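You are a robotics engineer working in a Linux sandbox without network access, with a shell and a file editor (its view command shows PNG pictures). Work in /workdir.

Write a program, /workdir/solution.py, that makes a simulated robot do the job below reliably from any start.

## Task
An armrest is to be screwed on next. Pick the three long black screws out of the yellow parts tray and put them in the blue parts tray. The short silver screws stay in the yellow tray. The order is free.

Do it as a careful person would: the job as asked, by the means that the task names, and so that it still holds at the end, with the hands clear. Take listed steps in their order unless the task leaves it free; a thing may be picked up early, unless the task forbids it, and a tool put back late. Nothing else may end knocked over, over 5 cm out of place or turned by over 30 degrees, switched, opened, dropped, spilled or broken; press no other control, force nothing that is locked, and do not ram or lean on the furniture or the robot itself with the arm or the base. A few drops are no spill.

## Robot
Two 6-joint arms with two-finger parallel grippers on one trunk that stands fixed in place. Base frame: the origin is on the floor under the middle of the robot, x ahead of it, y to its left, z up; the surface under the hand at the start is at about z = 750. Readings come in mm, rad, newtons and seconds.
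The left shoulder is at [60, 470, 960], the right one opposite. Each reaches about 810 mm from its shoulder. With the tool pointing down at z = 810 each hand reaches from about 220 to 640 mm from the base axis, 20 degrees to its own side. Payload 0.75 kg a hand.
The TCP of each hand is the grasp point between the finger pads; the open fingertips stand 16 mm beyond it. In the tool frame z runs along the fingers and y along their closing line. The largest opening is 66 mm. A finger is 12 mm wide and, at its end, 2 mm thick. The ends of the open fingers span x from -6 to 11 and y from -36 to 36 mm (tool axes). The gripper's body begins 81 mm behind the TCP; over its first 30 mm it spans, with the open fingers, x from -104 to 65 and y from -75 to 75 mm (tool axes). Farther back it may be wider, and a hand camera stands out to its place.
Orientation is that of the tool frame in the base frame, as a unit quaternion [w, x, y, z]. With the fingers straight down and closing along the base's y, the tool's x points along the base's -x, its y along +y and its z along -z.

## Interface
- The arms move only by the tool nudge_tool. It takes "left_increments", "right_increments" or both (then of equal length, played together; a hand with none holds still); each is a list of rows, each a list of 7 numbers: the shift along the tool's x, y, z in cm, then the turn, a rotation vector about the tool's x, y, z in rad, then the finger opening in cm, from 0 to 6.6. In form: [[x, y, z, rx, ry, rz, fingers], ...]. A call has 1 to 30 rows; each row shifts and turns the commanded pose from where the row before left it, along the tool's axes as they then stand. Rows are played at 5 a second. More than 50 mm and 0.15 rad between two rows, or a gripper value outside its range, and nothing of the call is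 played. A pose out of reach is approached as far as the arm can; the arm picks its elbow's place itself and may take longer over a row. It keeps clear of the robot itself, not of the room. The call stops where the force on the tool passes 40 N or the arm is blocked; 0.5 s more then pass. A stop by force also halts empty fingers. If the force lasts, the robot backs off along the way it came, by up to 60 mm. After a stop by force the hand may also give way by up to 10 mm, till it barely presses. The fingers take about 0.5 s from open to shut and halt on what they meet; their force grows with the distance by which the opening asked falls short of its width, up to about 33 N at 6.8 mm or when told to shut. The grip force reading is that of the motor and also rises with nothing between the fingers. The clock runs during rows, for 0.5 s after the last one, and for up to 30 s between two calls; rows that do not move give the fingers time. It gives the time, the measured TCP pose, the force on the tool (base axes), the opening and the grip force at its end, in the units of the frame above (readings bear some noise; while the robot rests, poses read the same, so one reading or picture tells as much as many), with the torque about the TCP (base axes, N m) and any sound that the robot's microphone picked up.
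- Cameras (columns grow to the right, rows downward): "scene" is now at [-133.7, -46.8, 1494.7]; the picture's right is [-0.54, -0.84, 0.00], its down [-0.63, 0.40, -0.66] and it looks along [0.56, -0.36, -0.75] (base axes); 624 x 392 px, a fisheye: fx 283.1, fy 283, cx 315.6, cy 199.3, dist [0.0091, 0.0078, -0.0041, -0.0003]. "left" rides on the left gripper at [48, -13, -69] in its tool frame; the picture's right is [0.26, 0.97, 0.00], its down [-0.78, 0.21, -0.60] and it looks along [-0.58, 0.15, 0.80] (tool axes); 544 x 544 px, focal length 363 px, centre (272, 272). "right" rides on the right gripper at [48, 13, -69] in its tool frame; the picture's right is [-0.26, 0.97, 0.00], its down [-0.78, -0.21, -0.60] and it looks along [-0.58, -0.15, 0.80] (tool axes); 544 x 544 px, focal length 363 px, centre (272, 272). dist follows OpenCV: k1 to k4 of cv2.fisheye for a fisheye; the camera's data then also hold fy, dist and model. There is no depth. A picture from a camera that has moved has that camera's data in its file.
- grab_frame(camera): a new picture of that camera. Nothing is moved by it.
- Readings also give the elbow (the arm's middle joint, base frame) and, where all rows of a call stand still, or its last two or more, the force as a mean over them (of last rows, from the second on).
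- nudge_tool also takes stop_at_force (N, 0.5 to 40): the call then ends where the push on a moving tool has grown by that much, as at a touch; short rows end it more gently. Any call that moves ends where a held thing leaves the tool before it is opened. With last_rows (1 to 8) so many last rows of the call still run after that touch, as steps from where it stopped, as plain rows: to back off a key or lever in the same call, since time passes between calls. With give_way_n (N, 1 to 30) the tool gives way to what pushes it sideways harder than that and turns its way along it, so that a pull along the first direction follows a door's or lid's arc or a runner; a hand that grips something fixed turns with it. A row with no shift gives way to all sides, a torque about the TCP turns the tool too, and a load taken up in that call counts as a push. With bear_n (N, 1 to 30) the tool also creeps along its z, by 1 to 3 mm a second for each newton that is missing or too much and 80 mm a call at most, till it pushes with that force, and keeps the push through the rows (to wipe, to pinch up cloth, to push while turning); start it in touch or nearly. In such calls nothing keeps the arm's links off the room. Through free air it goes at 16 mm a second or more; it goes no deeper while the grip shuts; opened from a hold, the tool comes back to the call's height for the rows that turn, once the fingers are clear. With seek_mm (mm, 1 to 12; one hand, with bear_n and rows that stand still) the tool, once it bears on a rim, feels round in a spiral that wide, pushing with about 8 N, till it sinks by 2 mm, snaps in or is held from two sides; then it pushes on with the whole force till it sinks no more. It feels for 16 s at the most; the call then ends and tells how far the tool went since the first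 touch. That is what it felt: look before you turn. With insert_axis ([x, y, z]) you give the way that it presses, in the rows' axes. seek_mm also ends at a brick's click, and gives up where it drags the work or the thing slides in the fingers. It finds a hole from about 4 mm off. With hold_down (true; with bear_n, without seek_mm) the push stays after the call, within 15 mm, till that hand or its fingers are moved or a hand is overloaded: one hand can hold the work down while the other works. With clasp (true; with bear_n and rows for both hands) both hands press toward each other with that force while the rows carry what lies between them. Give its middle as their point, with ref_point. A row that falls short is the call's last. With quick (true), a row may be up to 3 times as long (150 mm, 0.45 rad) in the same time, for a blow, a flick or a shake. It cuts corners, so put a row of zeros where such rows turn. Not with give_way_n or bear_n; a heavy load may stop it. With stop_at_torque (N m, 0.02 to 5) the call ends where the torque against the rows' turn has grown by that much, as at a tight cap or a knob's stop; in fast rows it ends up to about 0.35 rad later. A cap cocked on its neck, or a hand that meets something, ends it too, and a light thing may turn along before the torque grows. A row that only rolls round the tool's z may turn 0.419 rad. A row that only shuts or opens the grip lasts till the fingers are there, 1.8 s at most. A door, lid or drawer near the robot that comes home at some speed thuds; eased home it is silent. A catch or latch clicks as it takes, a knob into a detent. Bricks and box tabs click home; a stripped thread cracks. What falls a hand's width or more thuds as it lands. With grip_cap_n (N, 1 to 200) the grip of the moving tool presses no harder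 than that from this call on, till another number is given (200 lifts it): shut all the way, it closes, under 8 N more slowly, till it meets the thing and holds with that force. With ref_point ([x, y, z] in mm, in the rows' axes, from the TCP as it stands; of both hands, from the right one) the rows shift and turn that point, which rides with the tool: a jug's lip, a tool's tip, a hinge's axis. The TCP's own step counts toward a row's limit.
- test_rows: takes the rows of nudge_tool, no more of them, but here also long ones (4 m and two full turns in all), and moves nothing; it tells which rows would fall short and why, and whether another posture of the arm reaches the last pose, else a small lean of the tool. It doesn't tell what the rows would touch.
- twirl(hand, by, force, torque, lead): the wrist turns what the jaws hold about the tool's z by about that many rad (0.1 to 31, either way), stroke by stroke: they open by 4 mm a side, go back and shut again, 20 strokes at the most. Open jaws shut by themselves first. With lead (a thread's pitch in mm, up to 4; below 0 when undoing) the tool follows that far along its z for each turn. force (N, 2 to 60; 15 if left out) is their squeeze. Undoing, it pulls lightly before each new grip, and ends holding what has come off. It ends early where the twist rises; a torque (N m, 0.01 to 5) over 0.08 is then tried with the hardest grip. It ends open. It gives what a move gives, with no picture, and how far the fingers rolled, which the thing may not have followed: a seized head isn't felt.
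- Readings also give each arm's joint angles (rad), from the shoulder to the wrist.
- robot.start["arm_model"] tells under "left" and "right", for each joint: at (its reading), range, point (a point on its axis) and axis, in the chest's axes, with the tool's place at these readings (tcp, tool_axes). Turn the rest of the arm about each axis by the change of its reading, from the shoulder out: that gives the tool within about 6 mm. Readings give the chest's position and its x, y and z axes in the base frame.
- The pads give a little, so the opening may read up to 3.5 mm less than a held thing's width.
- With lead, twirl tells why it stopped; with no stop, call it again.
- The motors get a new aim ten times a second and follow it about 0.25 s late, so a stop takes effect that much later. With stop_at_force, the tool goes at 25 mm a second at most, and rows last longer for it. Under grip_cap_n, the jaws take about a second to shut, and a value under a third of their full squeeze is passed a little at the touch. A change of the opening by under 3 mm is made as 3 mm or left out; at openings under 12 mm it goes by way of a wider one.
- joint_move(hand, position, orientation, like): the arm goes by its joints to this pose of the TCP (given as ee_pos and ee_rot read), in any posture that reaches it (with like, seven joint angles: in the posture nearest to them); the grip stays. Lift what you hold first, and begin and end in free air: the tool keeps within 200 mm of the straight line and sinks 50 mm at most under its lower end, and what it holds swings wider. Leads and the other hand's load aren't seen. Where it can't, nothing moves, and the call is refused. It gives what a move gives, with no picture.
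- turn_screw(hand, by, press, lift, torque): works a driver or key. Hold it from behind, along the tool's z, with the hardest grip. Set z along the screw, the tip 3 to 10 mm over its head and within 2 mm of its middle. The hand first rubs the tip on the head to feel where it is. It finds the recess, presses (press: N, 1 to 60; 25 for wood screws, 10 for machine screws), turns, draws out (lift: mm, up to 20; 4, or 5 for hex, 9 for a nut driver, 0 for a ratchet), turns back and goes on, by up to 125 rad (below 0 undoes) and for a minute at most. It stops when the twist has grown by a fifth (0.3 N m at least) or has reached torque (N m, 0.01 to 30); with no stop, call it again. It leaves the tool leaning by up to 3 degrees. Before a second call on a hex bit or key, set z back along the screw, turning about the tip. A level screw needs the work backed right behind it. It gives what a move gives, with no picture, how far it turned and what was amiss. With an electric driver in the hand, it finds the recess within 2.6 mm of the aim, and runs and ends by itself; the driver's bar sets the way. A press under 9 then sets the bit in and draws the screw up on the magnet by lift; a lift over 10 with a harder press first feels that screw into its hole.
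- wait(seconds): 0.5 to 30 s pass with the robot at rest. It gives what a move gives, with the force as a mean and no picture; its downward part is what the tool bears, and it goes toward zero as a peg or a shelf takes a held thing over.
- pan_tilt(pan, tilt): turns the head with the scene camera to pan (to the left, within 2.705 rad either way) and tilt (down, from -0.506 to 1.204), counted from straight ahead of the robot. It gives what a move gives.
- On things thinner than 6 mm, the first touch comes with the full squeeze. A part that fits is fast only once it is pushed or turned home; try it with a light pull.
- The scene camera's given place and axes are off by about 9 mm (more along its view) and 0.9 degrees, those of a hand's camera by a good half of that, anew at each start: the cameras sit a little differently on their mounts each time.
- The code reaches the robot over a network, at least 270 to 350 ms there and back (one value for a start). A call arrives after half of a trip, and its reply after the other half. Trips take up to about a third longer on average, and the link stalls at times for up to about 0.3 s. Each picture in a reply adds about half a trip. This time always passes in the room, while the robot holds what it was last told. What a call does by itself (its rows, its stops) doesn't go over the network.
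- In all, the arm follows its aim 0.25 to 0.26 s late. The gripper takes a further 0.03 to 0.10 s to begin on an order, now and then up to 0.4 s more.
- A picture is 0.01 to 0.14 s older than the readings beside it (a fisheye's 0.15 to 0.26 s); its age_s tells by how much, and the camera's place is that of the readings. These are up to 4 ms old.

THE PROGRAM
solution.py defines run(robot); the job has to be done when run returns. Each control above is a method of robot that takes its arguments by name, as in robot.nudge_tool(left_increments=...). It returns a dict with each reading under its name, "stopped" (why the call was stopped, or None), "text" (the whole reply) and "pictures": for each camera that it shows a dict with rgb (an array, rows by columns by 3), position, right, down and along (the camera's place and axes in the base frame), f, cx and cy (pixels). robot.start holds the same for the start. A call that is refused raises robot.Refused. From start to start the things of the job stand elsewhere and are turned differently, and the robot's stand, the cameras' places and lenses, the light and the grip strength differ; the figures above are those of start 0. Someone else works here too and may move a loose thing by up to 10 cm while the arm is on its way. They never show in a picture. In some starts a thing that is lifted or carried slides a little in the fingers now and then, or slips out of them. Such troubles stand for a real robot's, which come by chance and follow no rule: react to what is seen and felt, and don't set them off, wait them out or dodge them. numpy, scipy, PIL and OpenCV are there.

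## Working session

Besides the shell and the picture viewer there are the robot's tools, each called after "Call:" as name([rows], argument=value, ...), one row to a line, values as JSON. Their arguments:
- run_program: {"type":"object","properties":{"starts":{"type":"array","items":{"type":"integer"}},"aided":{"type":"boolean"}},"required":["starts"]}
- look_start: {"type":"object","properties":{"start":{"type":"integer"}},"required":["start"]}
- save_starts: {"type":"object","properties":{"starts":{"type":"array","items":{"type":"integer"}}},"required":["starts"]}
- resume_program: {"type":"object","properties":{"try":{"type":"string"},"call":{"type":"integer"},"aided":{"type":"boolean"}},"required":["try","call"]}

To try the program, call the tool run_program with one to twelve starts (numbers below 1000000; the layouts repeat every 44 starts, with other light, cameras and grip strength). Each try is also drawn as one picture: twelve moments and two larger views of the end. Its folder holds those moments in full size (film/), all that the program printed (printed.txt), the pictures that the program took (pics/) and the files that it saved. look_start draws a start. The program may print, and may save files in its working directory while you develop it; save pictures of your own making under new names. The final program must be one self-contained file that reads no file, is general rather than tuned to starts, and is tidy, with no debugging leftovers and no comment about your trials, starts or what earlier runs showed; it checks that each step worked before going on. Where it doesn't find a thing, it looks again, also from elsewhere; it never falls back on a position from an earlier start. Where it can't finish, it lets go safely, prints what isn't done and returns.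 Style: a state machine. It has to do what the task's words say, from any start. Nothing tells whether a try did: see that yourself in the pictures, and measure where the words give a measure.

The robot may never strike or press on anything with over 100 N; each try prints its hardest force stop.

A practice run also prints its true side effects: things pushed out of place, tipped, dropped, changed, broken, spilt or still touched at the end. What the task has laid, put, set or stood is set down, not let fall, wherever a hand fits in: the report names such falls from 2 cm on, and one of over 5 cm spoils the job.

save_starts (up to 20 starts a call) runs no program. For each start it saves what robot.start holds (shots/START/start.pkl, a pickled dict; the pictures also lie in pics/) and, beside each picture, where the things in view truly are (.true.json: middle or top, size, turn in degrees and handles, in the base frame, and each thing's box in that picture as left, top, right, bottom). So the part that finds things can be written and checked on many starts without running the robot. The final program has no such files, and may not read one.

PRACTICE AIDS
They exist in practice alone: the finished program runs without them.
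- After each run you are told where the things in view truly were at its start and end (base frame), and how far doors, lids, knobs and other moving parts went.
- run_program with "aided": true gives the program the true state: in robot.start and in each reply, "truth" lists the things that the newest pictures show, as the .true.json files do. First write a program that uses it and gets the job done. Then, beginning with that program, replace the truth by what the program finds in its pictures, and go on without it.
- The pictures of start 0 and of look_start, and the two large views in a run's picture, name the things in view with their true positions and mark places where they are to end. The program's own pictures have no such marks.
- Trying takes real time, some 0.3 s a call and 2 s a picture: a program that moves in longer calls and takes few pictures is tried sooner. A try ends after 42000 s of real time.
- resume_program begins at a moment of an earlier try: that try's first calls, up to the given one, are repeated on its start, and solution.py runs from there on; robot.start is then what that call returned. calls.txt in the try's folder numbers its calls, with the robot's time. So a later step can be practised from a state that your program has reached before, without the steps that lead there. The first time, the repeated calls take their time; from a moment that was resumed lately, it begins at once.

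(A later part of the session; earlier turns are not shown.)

```bash
cd /workdir; cat > reach.py <<'E'
import pickle, json, numpy as np, glob
S={'L':np.array([60,470.]),'R':np.array([60,-470.])}
for s in range(46):
    th=[]
    for c in ('scene','left','right'):
        th+=json.load(open(f'shots/{s}/pics/000_{c}.true.json'))['things']
    tr={tuple(x['centre']):x for x in th if x['name']=='parts tray'}
    tr=list(tr.values())
    y=[t for t in tr if t['yaw'] in(-45,0)]
    b=[t for t in tr if t['yaw'] not in(-45,0)]
    if not y or not b: print(s,'missing',[(t['centre'],t['yaw']) for t in tr]); continue
    y=y[0];b=b[0]
    a=np.radians(y['yaw']);R=np.array([[np.cos(a),-np.sin(a)],[np.sin(a),np.cos(a)]])
    sc=[np.array(y['centre'][:2])+R@np.array(o) for o in([-42,22],[-42,-22],[-2,11])]
    o=f"{s:2d} Y{y['centre'][:2]} B{b['centre'][:2]} sep {np.linalg.norm(np.array(y['centre'])-b['centre']):.0f} "
    for k,p in S.items():
        o+=f" | {k} scr {[int(np.linalg.norm(q-p)) for q in sc]} blue {np.linalg.norm(np.array(b['centre'][:2])-p):.0f}"
    print(o)
print({x['name'] for f in glob.glob('shots/*/pics/*.true.json') for x in json.load(open(f))['things']})
print([x for x in json.load(open('shots/4/pics/000_scene.true.json'))['things']])
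E
python3 reach.py
```

```text
 0 Y[520.0, -74.0] B[291.0, -167.0] sep 247  | L scr [668, 672, 709] blue 678 | R scr [627, 583, 617] blue 381
 1 Y[525.0, 2.0] B[392.0, -81.0] sep 157  | L scr [618, 618, 657] blue 643 | R scr [686, 642, 673] blue 511
 2 Y[573.0, -35.0] B[460.0, -132.0] sep 149  | L scr [678, 678, 718] blue 723 | R scr [692, 648, 683] blue 524
 3 Y[608.0, 85.0] B[426.0, -180.0] sep 321  | L scr [632, 624, 669] blue 746 | R scr [803, 759, 790] blue 467
 4 Y[508.0, -16.0] B[409.0, -103.0] sep 132  | L scr [618, 620, 658] blue 671 | R scr [661, 617, 648] blue 506
 5 Y[588.0, -51.0] B[409.0, -92.0] sep 184  | L scr [700, 699, 739] blue 662 | R scr [692, 648, 684] blue 514
 6 Y[507.0, 30.0] B[406.0, -57.0] sep 133  | L scr [585, 585, 625] blue 630 | R scr [696, 652, 681] blue 539
 7 Y[471.0, -52.0] B[298.0, -87.0] sep 177  | L scr [620, 625, 661] blue 606 | R scr [610, 566, 597] blue 451
 8 Y[557.0, 51.0] B[479.0, -167.0] sep 232  | L scr [610, 606, 649] blue 762 | R scr [744, 700, 731] blue 517
 9 Y[470.0, 146.0] B[526.0, -143.0] sep 294  | L scr [476, 505, 514] blue 770 | R scr [736, 698, 748] blue 569
10 missing [([474.0, -14.0, 763.0], -110.0)]
11 Y[471.0, -52.0] B[361.0, -137.0] sep 139  | L scr [620, 625, 661] blue 678 | R scr [610, 566, 597] blue 449
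12 Y[601.0, 78.0] B[474.0, -113.0] sep 229  | L scr [630, 623, 667] blue 715 | R scr [793, 749, 781] blue 547
13 Y[489.0, 49.0] B[431.0, -90.0] sep 151  | L scr [559, 559, 599] blue 672 | R scr [700, 656, 684] blue 531
14 Y[587.0, 64.0] B[400.0, -184.0] sep 311  | L scr [627, 620, 664] blue 737 | R scr [773, 729, 761] blue 444
15 Y[582.0, -45.0] B[411.0, -107.0] sep 182  | L scr [691, 691, 731] blue 675 | R scr [692, 648, 683] blue 505
16 Y[475.0, -48.0] B[286.0, -88.0] sep 193  | L scr [619, 624, 660] blue 602 | R scr [615, 571, 602] blue 444
17 Y[562.0, 39.0] B[418.0, -155.0] sep 242  | L scr [621, 618, 660] blue 720 | R scr [738, 694, 725] blue 477
18 Y[458.0, 79.0] B[344.0, -103.0] sep 215  | L scr [516, 516, 556] blue 640 | R scr [707, 664, 689] blue 464
19 Y[561.0, -23.0] B[407.0, -97.0] sep 171  | L scr [661, 661, 701] blue 665 | R scr [692, 648, 682] blue 509
20 Y[534.0, 74.0] B[416.0, -31.0] sep 158  | L scr [578, 574, 616] blue 615 | R scr [747, 703, 732] blue 565
21 Y[573.0, 35.0] B[487.0, -134.0] sep 190  | L scr [633, 629, 671] blue 740 | R scr [742, 698, 730] blue 543
22 Y[599.0, -62.0] B[354.0, -103.0] sep 248  | L scr [715, 715, 755] blue 644 | R scr [693, 649, 686] blue 470
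23 Y[675.0, 151.0] B[469.0, -98.0] sep 323  | L scr [660, 646, 694] blue 700 | R scr [897, 853, 885] blue 553
24 Y[488.0, -21.0] B[352.0, -160.0] sep 194  | L scr [608, 611, 648] blue 694 | R scr [644, 600, 631] blue 426
25 Y[476.0, -47.0] B[330.0, -86.0] sep 151  | L scr [619, 624, 660] blue 618 | R scr [617, 573, 604] blue 469
26 Y[639.0, 116.0] B[410.0, 48.0] sep 239  | L scr [643, 632, 679] blue 548 | R scr [847, 803, 834] blue 625
27 Y[594.0, 71.0] B[380.0, -12.0] sep 230  | L scr [628, 622, 666] blue 579 | R scr [783, 739, 771] blue 559
28 Y[572.0, -105.0] B[431.0, -194.0] sep 167  | L scr [726, 729, 767] blue 761 | R scr [645, 601, 639] blue 462
29 Y[597.0, 74.0] B[512.0, -55.0] sep 154  | L scr [629, 622, 666] blue 693 | R scr [787, 743, 775] blue 614
30 Y[458.0, 9.0] B[378.0, -105.0] sep 139  | L scr [565, 569, 606] blue 657 | R scr [649, 606, 633] blue 484
31 Y[496.0, -28.0] B[394.0, -166.0] sep 172  | L scr [618, 621, 659] blue 718 | R scr [644, 600, 631] blue 452
32 Y[482.0, 80.0] B[480.0, -65.0] sep 145  | L scr [528, 560, 565] blue 680 | R scr [686, 650, 700] blue 583
33 Y[560.0, -23.0] B[391.0, -142.0] sep 207  | L scr [660, 660, 700] blue 696 | R scr [691, 647, 681] blue 466
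34 Y[559.0, -22.0] B[410.0, -140.0] sep 190  | L scr [659, 658, 698] blue 703 | R scr [691, 647, 681] blue 481
35 Y[482.0, -42.0] B[300.0, -96.0] sep 190  | L scr [619, 624, 660] blue 615 | R scr [624, 580, 612] blue 444
36 Y[489.0, 48.0] B[297.0, -102.0] sep 244  | L scr [560, 560, 599] blue 619 | R scr [699, 656, 683] blue 438
37 Y[613.0, 90.0] B[391.0, -2.0] sep 240  | L scr [634, 625, 671] blue 576 | R scr [810, 766, 798] blue 573
38 Y[473.0, 64.0] B[332.0, -70.0] sep 195  | L scr [537, 537, 577] blue 605 | R scr [703, 660, 686] blue 484
39 Y[532.0, 9.0] B[436.0, -137.0] sep 175  | L scr [618, 617, 657] blue 714 | R scr [696, 652, 683] blue 502
40 Y[600.0, -62.0] B[465.0, -230.0] sep 216  | L scr [716, 716, 756] blue 809 | R scr [694, 650, 687] blue 471
41 Y[564.0, -30.0] B[373.0, -169.0] sep 236  | L scr [668, 668, 708] blue 712 | R scr [689, 645, 679] blue 434
42 Y[585.0, -47.0] B[460.0, -124.0] sep 147  | L scr [695, 694, 734] blue 716 | R scr [692, 649, 684] blue 529
43 Y[527.0, 11.0] B[390.0, -86.0] sep 168  | L scr [613, 612, 652] blue 647 | R scr [694, 650, 681] blue 506
44 Y[520.0, -74.0] B[291.0, -167.0] sep 247  | L scr [668, 672, 709] blue 678 | R scr [627, 583, 617] blue 381
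45 Y[525.0, 2.0] B[392.0, -81.0] sep 157  | L scr [618, 618, 657] blue 643 | R scr [686, 642, 673] blue 511
{'five-star base', 'third swivel hood of the base', 'fifth swivel hood of the base', 'spares drawer', 'long screw', 'parts tray', 'fifth twin wheel of the base', 'short screw', 'castor'}
[{'name': 'long screw', 'centre': [493.0, 30.0, 759.0], 'size': [13.0, 13.0, 24.0], 'yaw': -108.0, 'tilt': 80, 'foot_top_z': [749.0, 769.0]}, {'name': 'parts tray', 'centre': [409.0, -103.0, 763.0], 'size': [130.0, 100.0, 26.0], 'yaw': -25.0, 'tilt': 0, 'foot_top_z': [750.0, 776.0], 'box': [271, 268, 311, 307]}, {'name': 'long screw', 'centre': [463.0, -1.0, 759.0], 'size': [13.0, 13.0, 24.0], 'yaw': -61.0, 'tilt': 80, 'foot_top_z': [749.0, 769.0]}, {'name': 'long screw', 'centre': [514.0, -6.0, 759.0], 'size': [13.0, 13.0, 24.0], 'yaw': -14.0, 'tilt': 80, 'foot_top_z': [749.0, 769.0]}, {'name': 'short screw', 'centre': [524.0, -52.0, 759.0], 'size': [13.0, 13.0, 18.0], 'yaw': -138.0, 'tilt': 75, 'foot_top_z': [749.0, 769.0]}, {'name': 'parts tray', 'centre': [508.0, -16.0, 763.0], 'size': [130.0, 100.0, 26.0], 'yaw': -45.0, 'tilt': 0, 'foot_top_z': [750.0, 776.0], 'box': [235, 250, 281, 290]}, {'name': 'short screw', 'centre': [550.0, -29.0, 759.0], 'size': [13.0, 13.0, 18.0], 'yaw': 175.0, 'tilt': 75, 'foot_top_z': [749.0, 769.0]}]
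```

```bash
cd /workdir; cat > lib0.py <<'E'
import numpy as np, pickle, time
from scipy.spatial.transform import Rotation as Rot
def q2R(q): return Rot.from_quat([q[1],q[2],q[3],q[0]]).as_matrix()
def pose(r,h): return np.array(r[h+'_ee_pos'],float), q2R(r[h+'_ee_rot'])
def rows_to(p0,R0,p1,R1,g,step=40,astep=0.12,nmin=1):
    rv=Rot.from_matrix(R0.T@R1).as_rotvec()
    n=max(nmin,int(np.ceil(np.linalg.norm(p1-p0)/step)),int(np.ceil(np.linalg.norm(rv)/astep)))
    rows=[];R=R0
    for i in range(n):
        d=R.T@(p1-p0)/n/10
        rows.append([*map(float,d),*map(float,rv/n),g/10])
        R=R@Rot.from_rotvec(rv/n).as_matrix()
    return rows
DOWN=np.diag([-1.,1,-1])
def Rz(a): return Rot.from_rotvec([0,0,a]).as_matrix()
def Ry(a): return Rot.from_rotvec([0,a,0]).as_matrix()
def Rx(a): return Rot.from_rotvec([a,0,0]).as_matrix()
class Arm:
    def __init__(s,robot,h):
        s.robot=robot;s.h=h;s.p,s.R=pose(robot.start,h);s.g=66;s.last=robot.start
    def go(s,p=None,R=None,g=None,hold=0,step=40,**kw):
        p=s.p if p is None else np.array(p,float);R=s.R if R is None else R; s.g=s.g if g is None else g
        rows=rows_to(s.p,s.R,p,R,s.g,step=step)+[[0,0,0,0,0,0,s.g/10]]*hold
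        for i in range(0,len(rows),30):
            r=s.robot.nudge_tool(**{s.h+'_increments':rows[i:i+30]},**kw)
        s.p,s.R=p,R;s.last=r
        pm,Rm=pose(r,s.h)
        print(s.h,'t',r['time_s'],'cmd',p.round(1),'err',(pm-p).round(1),'rot err',np.degrees(Rot.from_matrix(Rm@R.T).as_rotvec()).round(2),'F',r[s.h+'_ft_force'],'g',r[s.h+'_grip_width'],r[s.h+'_gripper_force'],r['stopped'],list(r.get('pictures',{})))
        return r
E
cat > e1.py <<'E'
def run(robot):
    log=[]
    R=Arm(robot,'right');L=Arm(robot,'left')
    r=R.go(hold=1);print(r['text']);print(r.keys())
    R.go(hold=1);R.go(hold=1)
    def shot(c,tag):
        r=robot.grab_frame(camera=c);log.append((tag,r));return r
    L.go([330,250,1000],DOWN)
    az=np.arctan2(396,460)
    r=R.go([500,-90,900],Rz(az)@DOWN); print(r['text'])
    r=shot('right','a');print(r['text']);print(r.keys())
    R.go([510,-80,850],Rz(az)@Ry(-0.3)@DOWN); shot('right','b')
    R.go([520,-74,810],Rz(az)@Ry(-0.3)@DOWN); shot('right','c')
    for g in (40,24,12,0):
        R.go(g=g,hold=2); shot('right',f'g{g}')
    shot('scene','s')
    R.go([400,-100,900],DOWN,g=24)
    # look at the right gripper with the left camera
    look=np.array([0,-1.,-0.1]);look/=np.linalg.norm(look)
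    L.go([400,100,900],Rz(-np.pi/2)@Ry(-0.9)@DOWN)
    shot('left','side')
    R.go(R=Rz(np.pi/2)@DOWN); shot('left','side2')
    R.go(R=Rz(np.pi/4)@DOWN); shot('left','side3')
    R.go(R=Rz(-np.pi/2)@DOWN); shot('left','side4')
    print(robot.test_rows(right_increments=[[0,30,0,0,0,0,2]])['text'])
    pickle.dump(log,open('log.pkl','wb'))
E
cat lib0.py e1.py > solution.py
```

```text
(no output)
```

Call:
run_program(starts=[0], aided=true)

```text
start 0: the program ran to its end; ended at 40 s after 29 calls; force stops 0; side effects: none; picture: runs/004_start0/film.png
truly, at the start (base frame, mm): long screw middle [505.0, -29.0, 759.0], turned -108.0 degrees; parts tray middle [291.0, -167.0, 763.0], turned -149.0 degrees; parts tray middle [520.0, -74.0, 763.0], turned -45.0 degrees; five-star base middle [799.0, -417.0, 789.0], turned -45.0 degrees; fifth twin wheel of the base middle [674.0, -648.0, 863.0], turned to -0.0 degrees (shut 0.0, open 360.0); fifth swivel hood of the base middle [669.0, -644.0, 845.0], turned to -0.0 degrees (shut 0.0, open 360.0)
truly, at the end (base frame, mm): long screw middle [505.0, -29.0, 759.0], turned -108.0 degrees; parts tray middle [291.0, -167.0, 763.0], turned -149.0 degrees; long screw middle [475.0, -60.0, 759.0], turned -61.0 degrees; long screw middle [526.0, -65.0, 759.0], turned -14.0 degrees; parts tray middle [520.0, -74.0, 763.0], turned -45.0 degrees; short screw middle [536.0, -111.0, 759.0], turned -138.0 degrees; short screw middle [562.0, -88.0, 759.0], turned 175.0 degrees; spares drawer middle [619.0, 4.0, 625.0], slid to 0.0 (shut 0.0, open 360.0)
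truly, parts that move: fifth twin wheel of the base turns from 0 (shut) to 360 (open) degrees: -0 at the start, -0 to -0 on the way, -0 at the end; fifth swivel hood of the base turns from 0 (shut) to 360 (open) degrees: -0 at the start, -0 to -0 on the way, -0 at the end; spares drawer slides from 0 (shut) to 360 (open) mm: 0 at the start, 0 to 0 on the way, 0 at the end; third swivel hood of the base turns from 0 (shut) to 360 (open) degrees: -0 at the start, -0 to -0 on the way, -0 at the end; third twin wheel of the base turns from 0 (shut) to 360 (open) degrees: 0 at the start, 0 to 0 on the way, 0 at the end; fourth swivel hood of the base turns from 0 (shut) to 360 (open) degrees: -0 at the start, -0 to -0 on the way, -0 at the end; fourth twin wheel of the base turns from 0 (shut) to 360 (open) degrees: 0 at the start, 0 to 0 on the way, 0 at the end
0. -90. 900.] err [ 2.4 -2.7  3.9] rot err [ 0.06 -0.83 -0.59] F [-22.5, -19.0, -3.8] g 66.1 0.1 None []
time_s: 7.8
left_ee_pos: [329.4, 249.4, 996.4]
left_ee_rot: [-0.008, -0.002, 1.0, 0.0]
left_ft_force: [12.4, -10.0, 3.4]
left_ft_torque: [0.29, 0.24, 0.02]
left_grip_width: 66.1
left_gripper_force: 0.1
left_joint angles: [0.681, -0.007, 0.0, 1.792, 0.01, 1.368, 0.681]
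left_elbow: [104.9, 433.9, 1260.0]
right_ee_pos: [502.4, -92.7, 903.9]
right_ee_rot: [0.007, -0.343, 0.939, -0.002]
right_ft_force: [-22.5, -19.0, -3.8]
right_ft_torque: [0.25, -0.19, -0.04]
right_grip_width: 66.1
right_gripper_force: 0.1
right_joint angles: [0.709, 0.96, 0.0, 0.543, -0.009, 1.628, 0.007]
right_elbow: [273.0, -288.1, 1083.1]
right joints allow a turn about the tool's z of: [2.967, -2.967]
chest position: [-0.1, -0.0, 959.9]
chest axes: [[1.0, 0.0, 0.0], [0.0, 1.0, 0.0], [0.0, 0.0, 1.0]]
head pan, tilt: [-0.569, 0.845]
taken
dict_keys(['stopped', 'text', 'taken', 'truth', 'pictures'])
right t 9.7 cmd [510. -80. 850.] err [ -0.7  -4.6 -19. ] rot err [-1.97  1.39 -0.21] F [19.5, 17.0, -3.8] g 66.1 0.1 None []
right t 11.4 cmd [520. -74. 810.] err [-0.5 -1.9  2.7] rot err [-0.56 -0.06 -0.22] F [-15.9, -14.5, 2.4] g 66.1 0.1 None []
right t 13.4 cmd [520. -74. 810.] err [ 1.  -0.6  2.9] rot err [-0.29 -0.46 -0.19] F [-9.1, -7.0, 3.2] g 39.9 0.0 None []
right t 15.5 cmd [520. -74. 810.] err [ 1.2 -0.9  2.9] rot err [-0.42 -0.5  -0.1 ] F [-9.4, -8.6, 2.5] g 23.9 0.1 None []
right t 17.6 cmd [520. -74. 810.] err [ 1.1 -0.1  2.6] rot err [-0.33 -0.35 -0.19] F [-12.4, -9.0, 2.2] g 12.2 0.1 None []
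right t 19.8 cmd [520. -74. 810.] err [ 1.3 -0.4  2.6] rot err [-0.46 -0.4  -0.1 ] F [-10.6, -8.6, 3.2] g 0.0 26.1 None []
right t 22.9 cmd [ 400. -100.  900.] err [  3.5  -0.6 -13.7] rot err [-1.38  0.23  0.34] F [14.9, 14.3, -2.8] g 23.9 0.0 None []
left t 26.7 cmd [400. 100. 900.] err [-3.   0.9  4.3] rot err [-0.15  0.18  0.18] F [-12.8, 7.1, 3.5] g 66.1 0.1 None []
right t 30.8 cmd [ 400. -100.  900.] err [  1.3  -1.7 -13.8] rot err [-1.54  0.41 -0.65] F [12.8, 13.2, -2.0] g 23.9 0.0 None []
right t 33.5 cmd [ 400. -100.  900.] err [  1.3  -1.8 -13.8] rot err [-1.56  0.47  0.18] F [7.4, 7.6, -4.1] g 23.9 0.0 None []
right t 38.8 cmd [ 400. -100.  900.] err [  1.3  -1.9 -13.8] rot err [-1.54  0.41  0.16] F [8.3, 7.4, -4.7] g 23.9 0.1 None []
right hand would fall short: row 1 (row 1: the arm is stretched; short by 182.0 mm and 0.0 rad; no clear posture reaches the last pose from here)
```

```bash
cd /workdir; ls runs/004_start0 runs/004_start0/*/; cat runs/004_start0/printed.txt | head -60; cat runs/004_start0/calls.txt | cut -c1-200
```

```text
runs/004_start0:
calls.txt
film
film.png
log.pkl
pics
printed.txt
solution.py

runs/004_start0/film/:
00_0s.png
01_6s.png
02_6s.png
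03_11s.png
04_18s.png
05_21s.png
06_21s.png
07_27s.png
08_33s.png
09_39s.png
10_39s.png
11_40s.png

runs/004_start0/pics/:
000_left.json
000_left.png
000_right.json
000_right.png
000_scene.json
000_scene.png
007_right.json
007_right.png
009_right.json
009_right.png
012_right.json
012_right.png
014_right.json
014_right.png
016_right.json
016_right.png
019_right.json
019_right.png
021_right.json
021_right.png
022_scene.json
022_scene.png
026_left.json
026_left.png
028_left.json
028_left.png
031_left.json
031_left.png
034_left.json
034_left.png
right t 1.1 cmd [ 478.9 -347.6  996.7] err [ 0.  -0.1  0. ] rot err [0. 0. 0.] F [0.2, -0.5, 1.0] g 66.1 0.0 None []
time_s: 1.1
left_ee_pos: [286.6, 39.8, 1038.9]
left_ee_rot: [-0.004, 0.001, 1.0, 0.008]
left_ft_force: [-9.3, 17.4, -11.0]
left_mean force: [-9.15, 17.37, -10.3]
left_ft_torque: [-0.37, -0.12, 0.01]
left_grip_width: 66.1
left_gripper_force: 0.1
left_joint angles: [1.086, 0.485, 0.0, 0.949, 0.002, 1.726, 1.084]
left_elbow: [150.0, 299.9, 1197.8]
right_ee_pos: [478.9, -347.7, 996.7]
right_ee_rot: [-0.006, -0.001, 1.0, -0.003]
right_ft_force: [0.2, -0.5, 1.0]
right_mean force: [0.85, -0.07, 0.89]
right_ft_torque: [0.04, 0.26, 0.0]
right_grip_width: 66.1
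right_gripper_force: 0.0
right_joint angles: [0.284, 0.283, 0.0, 1.405, -0.002, 1.468, 0.283]
right_elbow: [195.0, -429.9, 1230.9]
right joints allow a turn about the tool's z of: [2.618, -3.316]
chest position: [-0.1, -0.0, 959.9]
chest axes: [[1.0, 0.0, 0.0], [0.0, 1.0, 0.0], [0.0, 0.0, 1.0]]
head pan, tilt: [-0.569, 0.845]
dict_keys(['stopped', 'text', 'time_s', 'left_ee_pos', 'left_ee_rot', 'left_ft_force', 'left_mean force', 'left_ft_torque', 'left_grip_width', 'left_gripper_force', 'left_joint angles', 'left_elbow', 'right_ee_pos', 'right_ee_rot', 'right_ft_force', 'right_mean force', 'right_ft_torque', 'right_grip_width', 'right_gripper_force', 'right_joint angles', 'right_elbow', "right joints allow a turn about the tool's z of", 'chest position', 'chest axes', 'head pan, tilt', 'truth', 'pictures'])
right t 2.3 cmd [ 478.9 -347.6  996.7] err [ 0.  -0.1  0. ] rot err [0. 0. 0.] F [0.9, 0.3, 1.0] g 66.1 0.1 None []
right t 3.5 cmd [ 478.9 -347.6  996.7] err [ 0.  -0.1  0. ] rot err [0. 0. 0.] F [0.8, -0.1, 0.4] g 66.1 0.0 None []
left t 5.6 cmd [ 330.  250. 1000.] err [ 0.  -1.8 -3.4] rot err [0.   0.8  0.23] F [12.3, -10.9, 3.9] g 66.1 0.1 None []
right t 7.8 cmd [500. -90. 900.] err [ 2.4 -2.7  3.9] rot err [ 0.06 -0.83 -0.59] F [-22.5, -19.0, -3.8] g 66.1 0.1 None []
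time_s: 7.8
left_ee_pos: [329.4, 249.4, 996.4]
left_ee_rot: [-0.008, -0.002, 1.0, 0.0]
left_ft_force: [12.4, -10.0, 3.4]
left_ft_torque: [0.29, 0.24, 0.02]
left_grip_width: 66.1
left_gripper_force: 0.1
left_joint angles: [0.681, -0.007, 0.0, 1.792, 0.01, 1.368, 0.681]
left_elbow: [104.9, 433.9, 1260.0]
right_ee_pos: [502.4, -92.7, 903.9]
right_ee_rot: [0.007, -0.343, 0.939, -0.002]
right_ft_force: [-22.5, -19.0, -3.8]
right_ft_torque: [0.25, -0.19, -0.04]
right_grip_width: 66.1
right_gripper_force: 0.1
right_joint angles: [0.709, 0.96, 0.0, 0.543, -0.009, 1.628, 0.007]
right_elbow: [273.0, -288.1, 1083.1]
right joints allow a turn about the tool's z of: [2.967, -2.967]
chest position: [-0.1, -0.0, 959.9]
chest axes: [[1.0, 0.0, 0.0], [0.0, 1.0, 0.0], [0.0, 0.0, 1.0]]
head pan, tilt: [-0.569, 0.845]
taken
dict_keys(['stopped', 'text', 'taken', 'truth', 'pictures'])
right t 9.7 cmd [510. -80. 850.] err [ -0.7  -4.6 -19. ] rot err [-1.97  1.39 -0.21] F [19.5, 17.0, -3.8] g 66.1 0.1 None []
right t 11.4 cmd [520. -74. 810.] err [-0.5 -1.9  2.7] rot err [-0.56 -0.06 -0.22] F [-15.9, -14.5, 2.4] g 66.1 0.1 None []
right t 13.4 cmd [520. -74. 810.] err [ 1.  -0.6  2.9] rot err [-0.29 -0.46 -0.19] F [-9.1, -7.0, 3.2] g 39.9 0.0 None []
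right t 15.5 cmd [520. -74. 810.] err [ 1.2 -0.9  2.9] rot err [-0.42 -0.5  -0.1 ] F [-9.4, -8.6, 2.5] g 23.9 0.1 None []
right t 17.6 cmd [520. -74. 810.] err [ 1.1 -0.1  2.6] rot err [-0.33 -0.35 -0.19] F [-12.4, -9.0, 2.2] g 12.2 0.1 None []
right t 19.8 cmd [520. -74. 810.] err [ 1.3 -0.4  2.6] rot err [-0.46 -0.4  -0.1 ] F [-10.6, -8.6, 3.2] g 0.0 26.1 None []
right t 22.9 cmd [ 400. -100.  900.] err [  3.5  -0.6 -13.7] rot err [-1.38  0.23  0.34] F [14.9, 14.3, -2.8] g 23.9 0.0 None []
left t 26.7 cmd [400. 100. 900.] err [-3.   0.9  4.3] rot err [-0.15  0.18  0.18] F [-12.8, 7.1, 3.5] g 66.1 0.1 None []
1 1.1 s nudge_tool
2 2.3 s nudge_tool
3 3.5 s nudge_tool
4 5.6 s nudge_tool
5 7.8 s nudge_tool
6 8.1 s grab_frame
7 9.7 s nudge_tool
8 10.0 s grab_frame
9 11.4 s nudge_tool
10 11.7 s grab_frame
11 13.4 s nudge_tool
12 13.8 s grab_frame
13 15.5 s nudge_tool
14 15.8 s grab_frame
15 17.6 s nudge_tool
16 17.9 s grab_frame
17 19.8 s nudge_tool
18 20.1 s grab_frame
19 20.5 s grab_frame
20 22.9 s nudge_tool
21 26.7 s nudge_tool
22 27.0 s grab_frame
23 30.8 s nudge_tool
24 31.1 s grab_frame
25 33.5 s nudge_tool
26 33.8 s grab_frame
27 38.8 s nudge_tool
28 39.1 s grab_frame
29 39.5 s test_rows
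```

View /workdir/runs/004_start0/film.png

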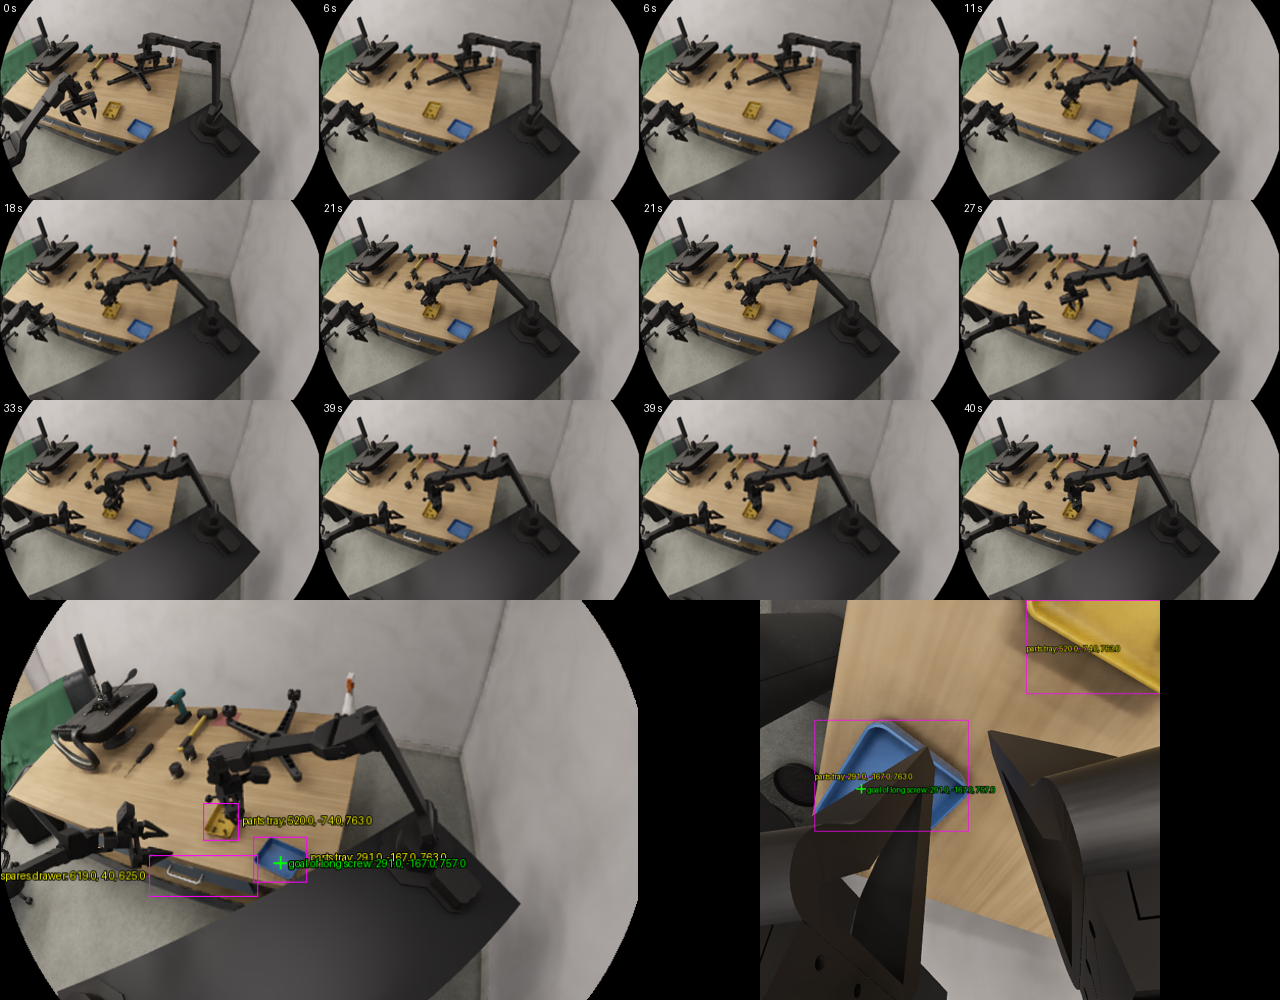

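```bash
cd /workdir; cat > mont.py <<'E'
import sys
from PIL import Image, ImageDraw
def mont(files,out,cols=3,scale=1.0):
    ims=[Image.open(f).convert('RGB') for f in files]
    ims=[i.resize((int(i.width*scale),int(i.height*scale)),Image.LANCZOS) for i in ims]
    w=max(i.width for i in ims);h=max(i.height for i in ims)
    M=Image.new('RGB',(w*cols,h*((len(ims)+cols-1)//cols)))
    for k,i in enumerate(ims):
        ImageDraw.Draw(i).text((3,3),files[k].split('/')[-1],fill=(255,0,0))
        M.paste(i,(k%cols*w,k//cols*h))
    M.save(out)
if __name__=='__main__': mont(sys.argv[4:],sys.argv[1],int(sys.argv[2]),float(sys.argv[3]))
E
P=runs/004_start0/pics; python3 mont.py a.png 3 1 $P/0{07,09,12,16,19,21}_right.png; python3 mont.py b.png 2 1.3 $P/0{26,28,31,34}_left.png
```

```text
(no output)
```

View /workdir/a.png

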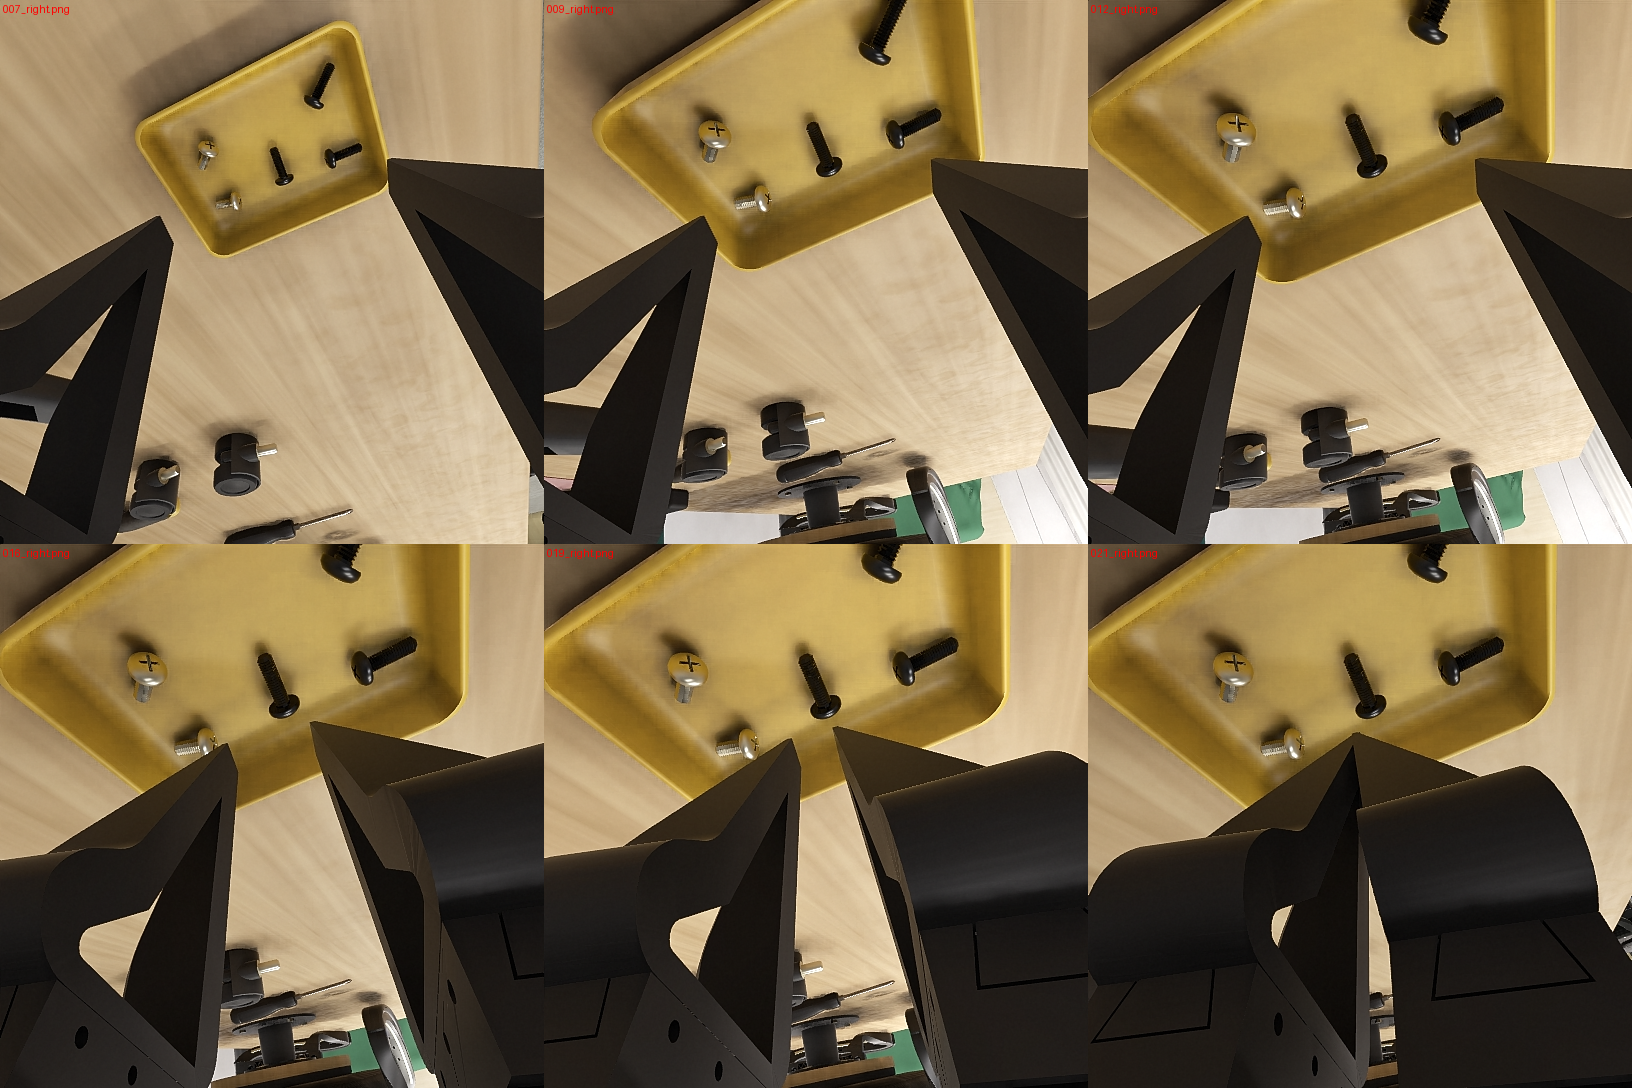

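View /workdir/b.png

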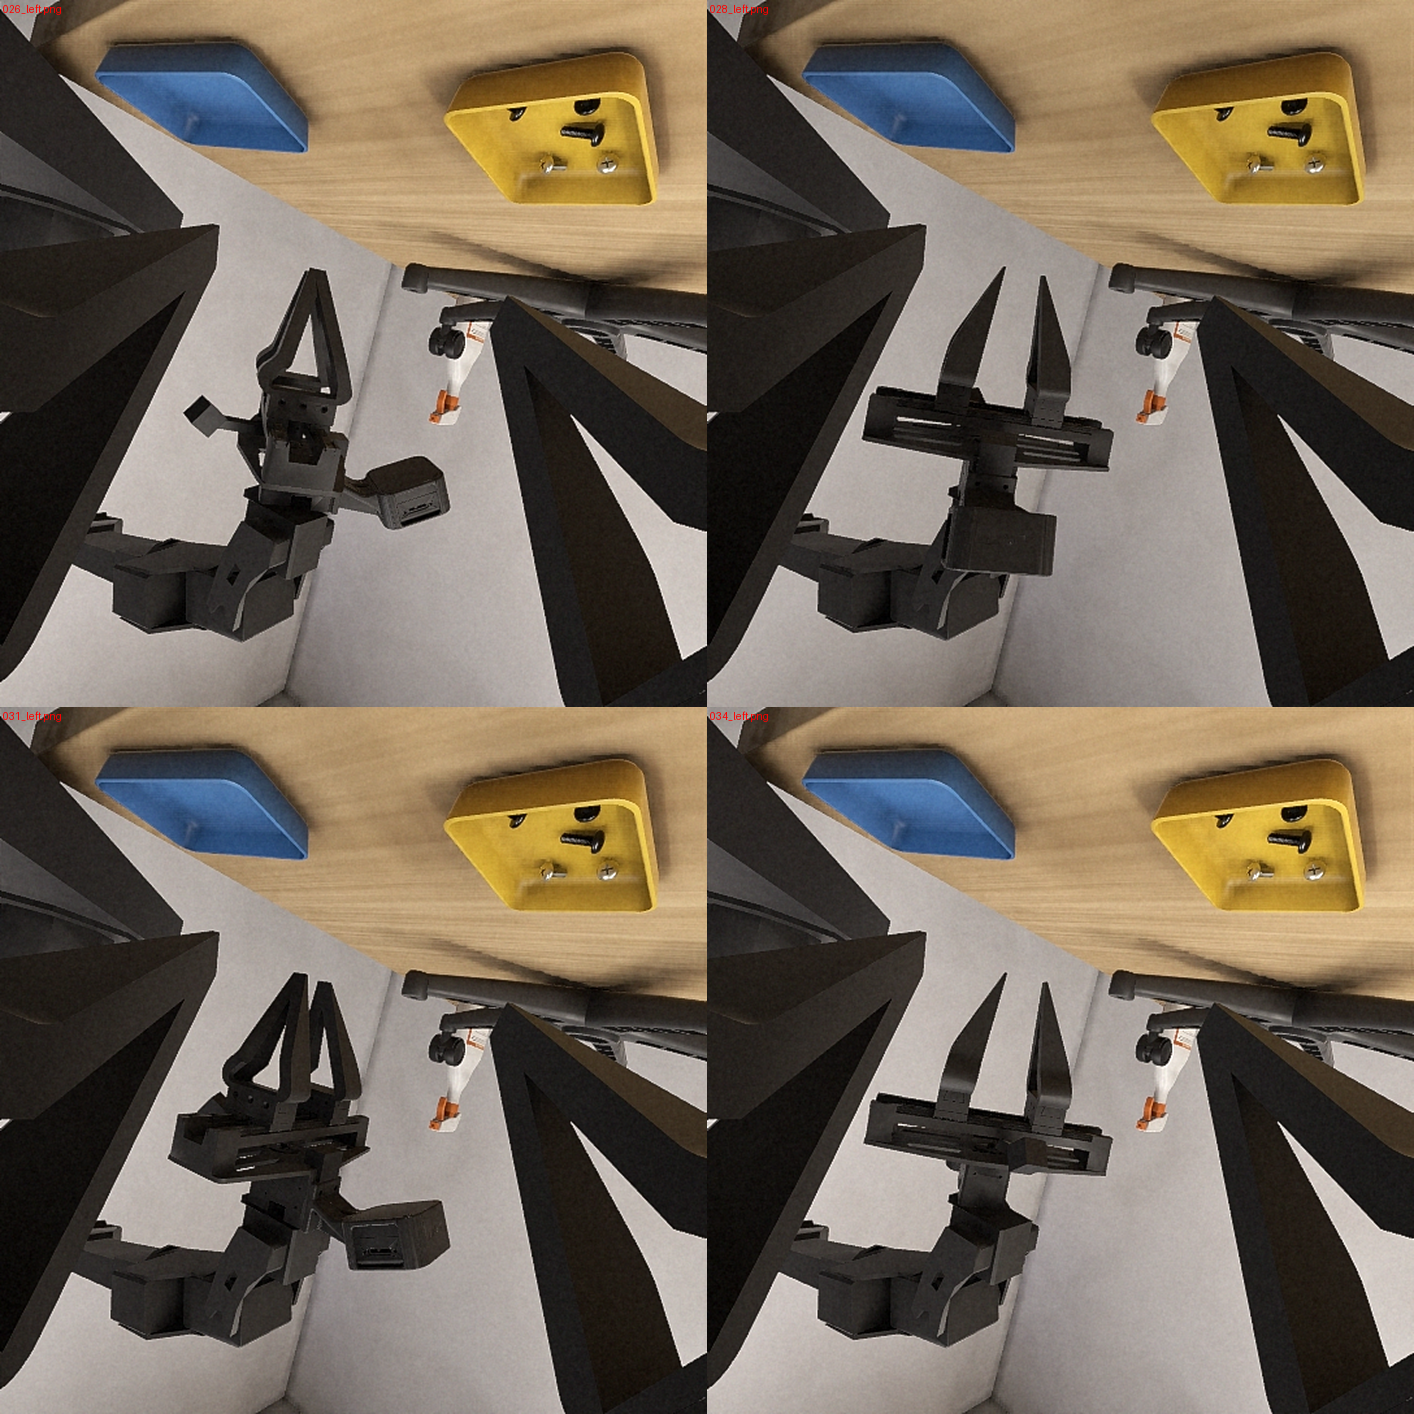

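```bash
cd /workdir; cat > zoom.py <<'E'
import sys,cv2,numpy as np
f,x0,y0,x1,y1,s=sys.argv[1],*map(int,sys.argv[2:7])
g=float(sys.argv[8]) if len(sys.argv)>8 else 1
im=cv2.imread(f)[y0:y1,x0:x1]
im=(255*(im/255.)**g).astype(np.uint8)
im=cv2.resize(im,None,fx=s,fy=s,interpolation=cv2.INTER_CUBIC)
st=20 if s<8 else 10
for x in range(-(-x0//st)*st,x1,st):
    X=int((x-x0+.5)*s);cv2.line(im,(X,0),(X,8),(0,0,255));cv2.putText(im,str(x),(X-10,20),0,.35,(0,0,255))
for y in range(-(-y0//st)*st,y1,st):
    Y=int((y-y0+.5)*s);cv2.line(im,(0,Y),(8,Y),(0,0,255));cv2.putText(im,str(y),(10,Y+3),0,.35,(0,0,255))
cv2.imwrite(sys.argv[7],im)
E
P=runs/004_start0/pics; python3 zoom.py $P/007_right.png 120 10 420 270 5 a.png 0.7;  python3 zoom.py $P/016_right.png 160 80 440 300 5 b.png 0.6; python3 zoom.py $P/026_left.png 120 190 360 500 4 c.png 0.6
```

```text
(no output)
```

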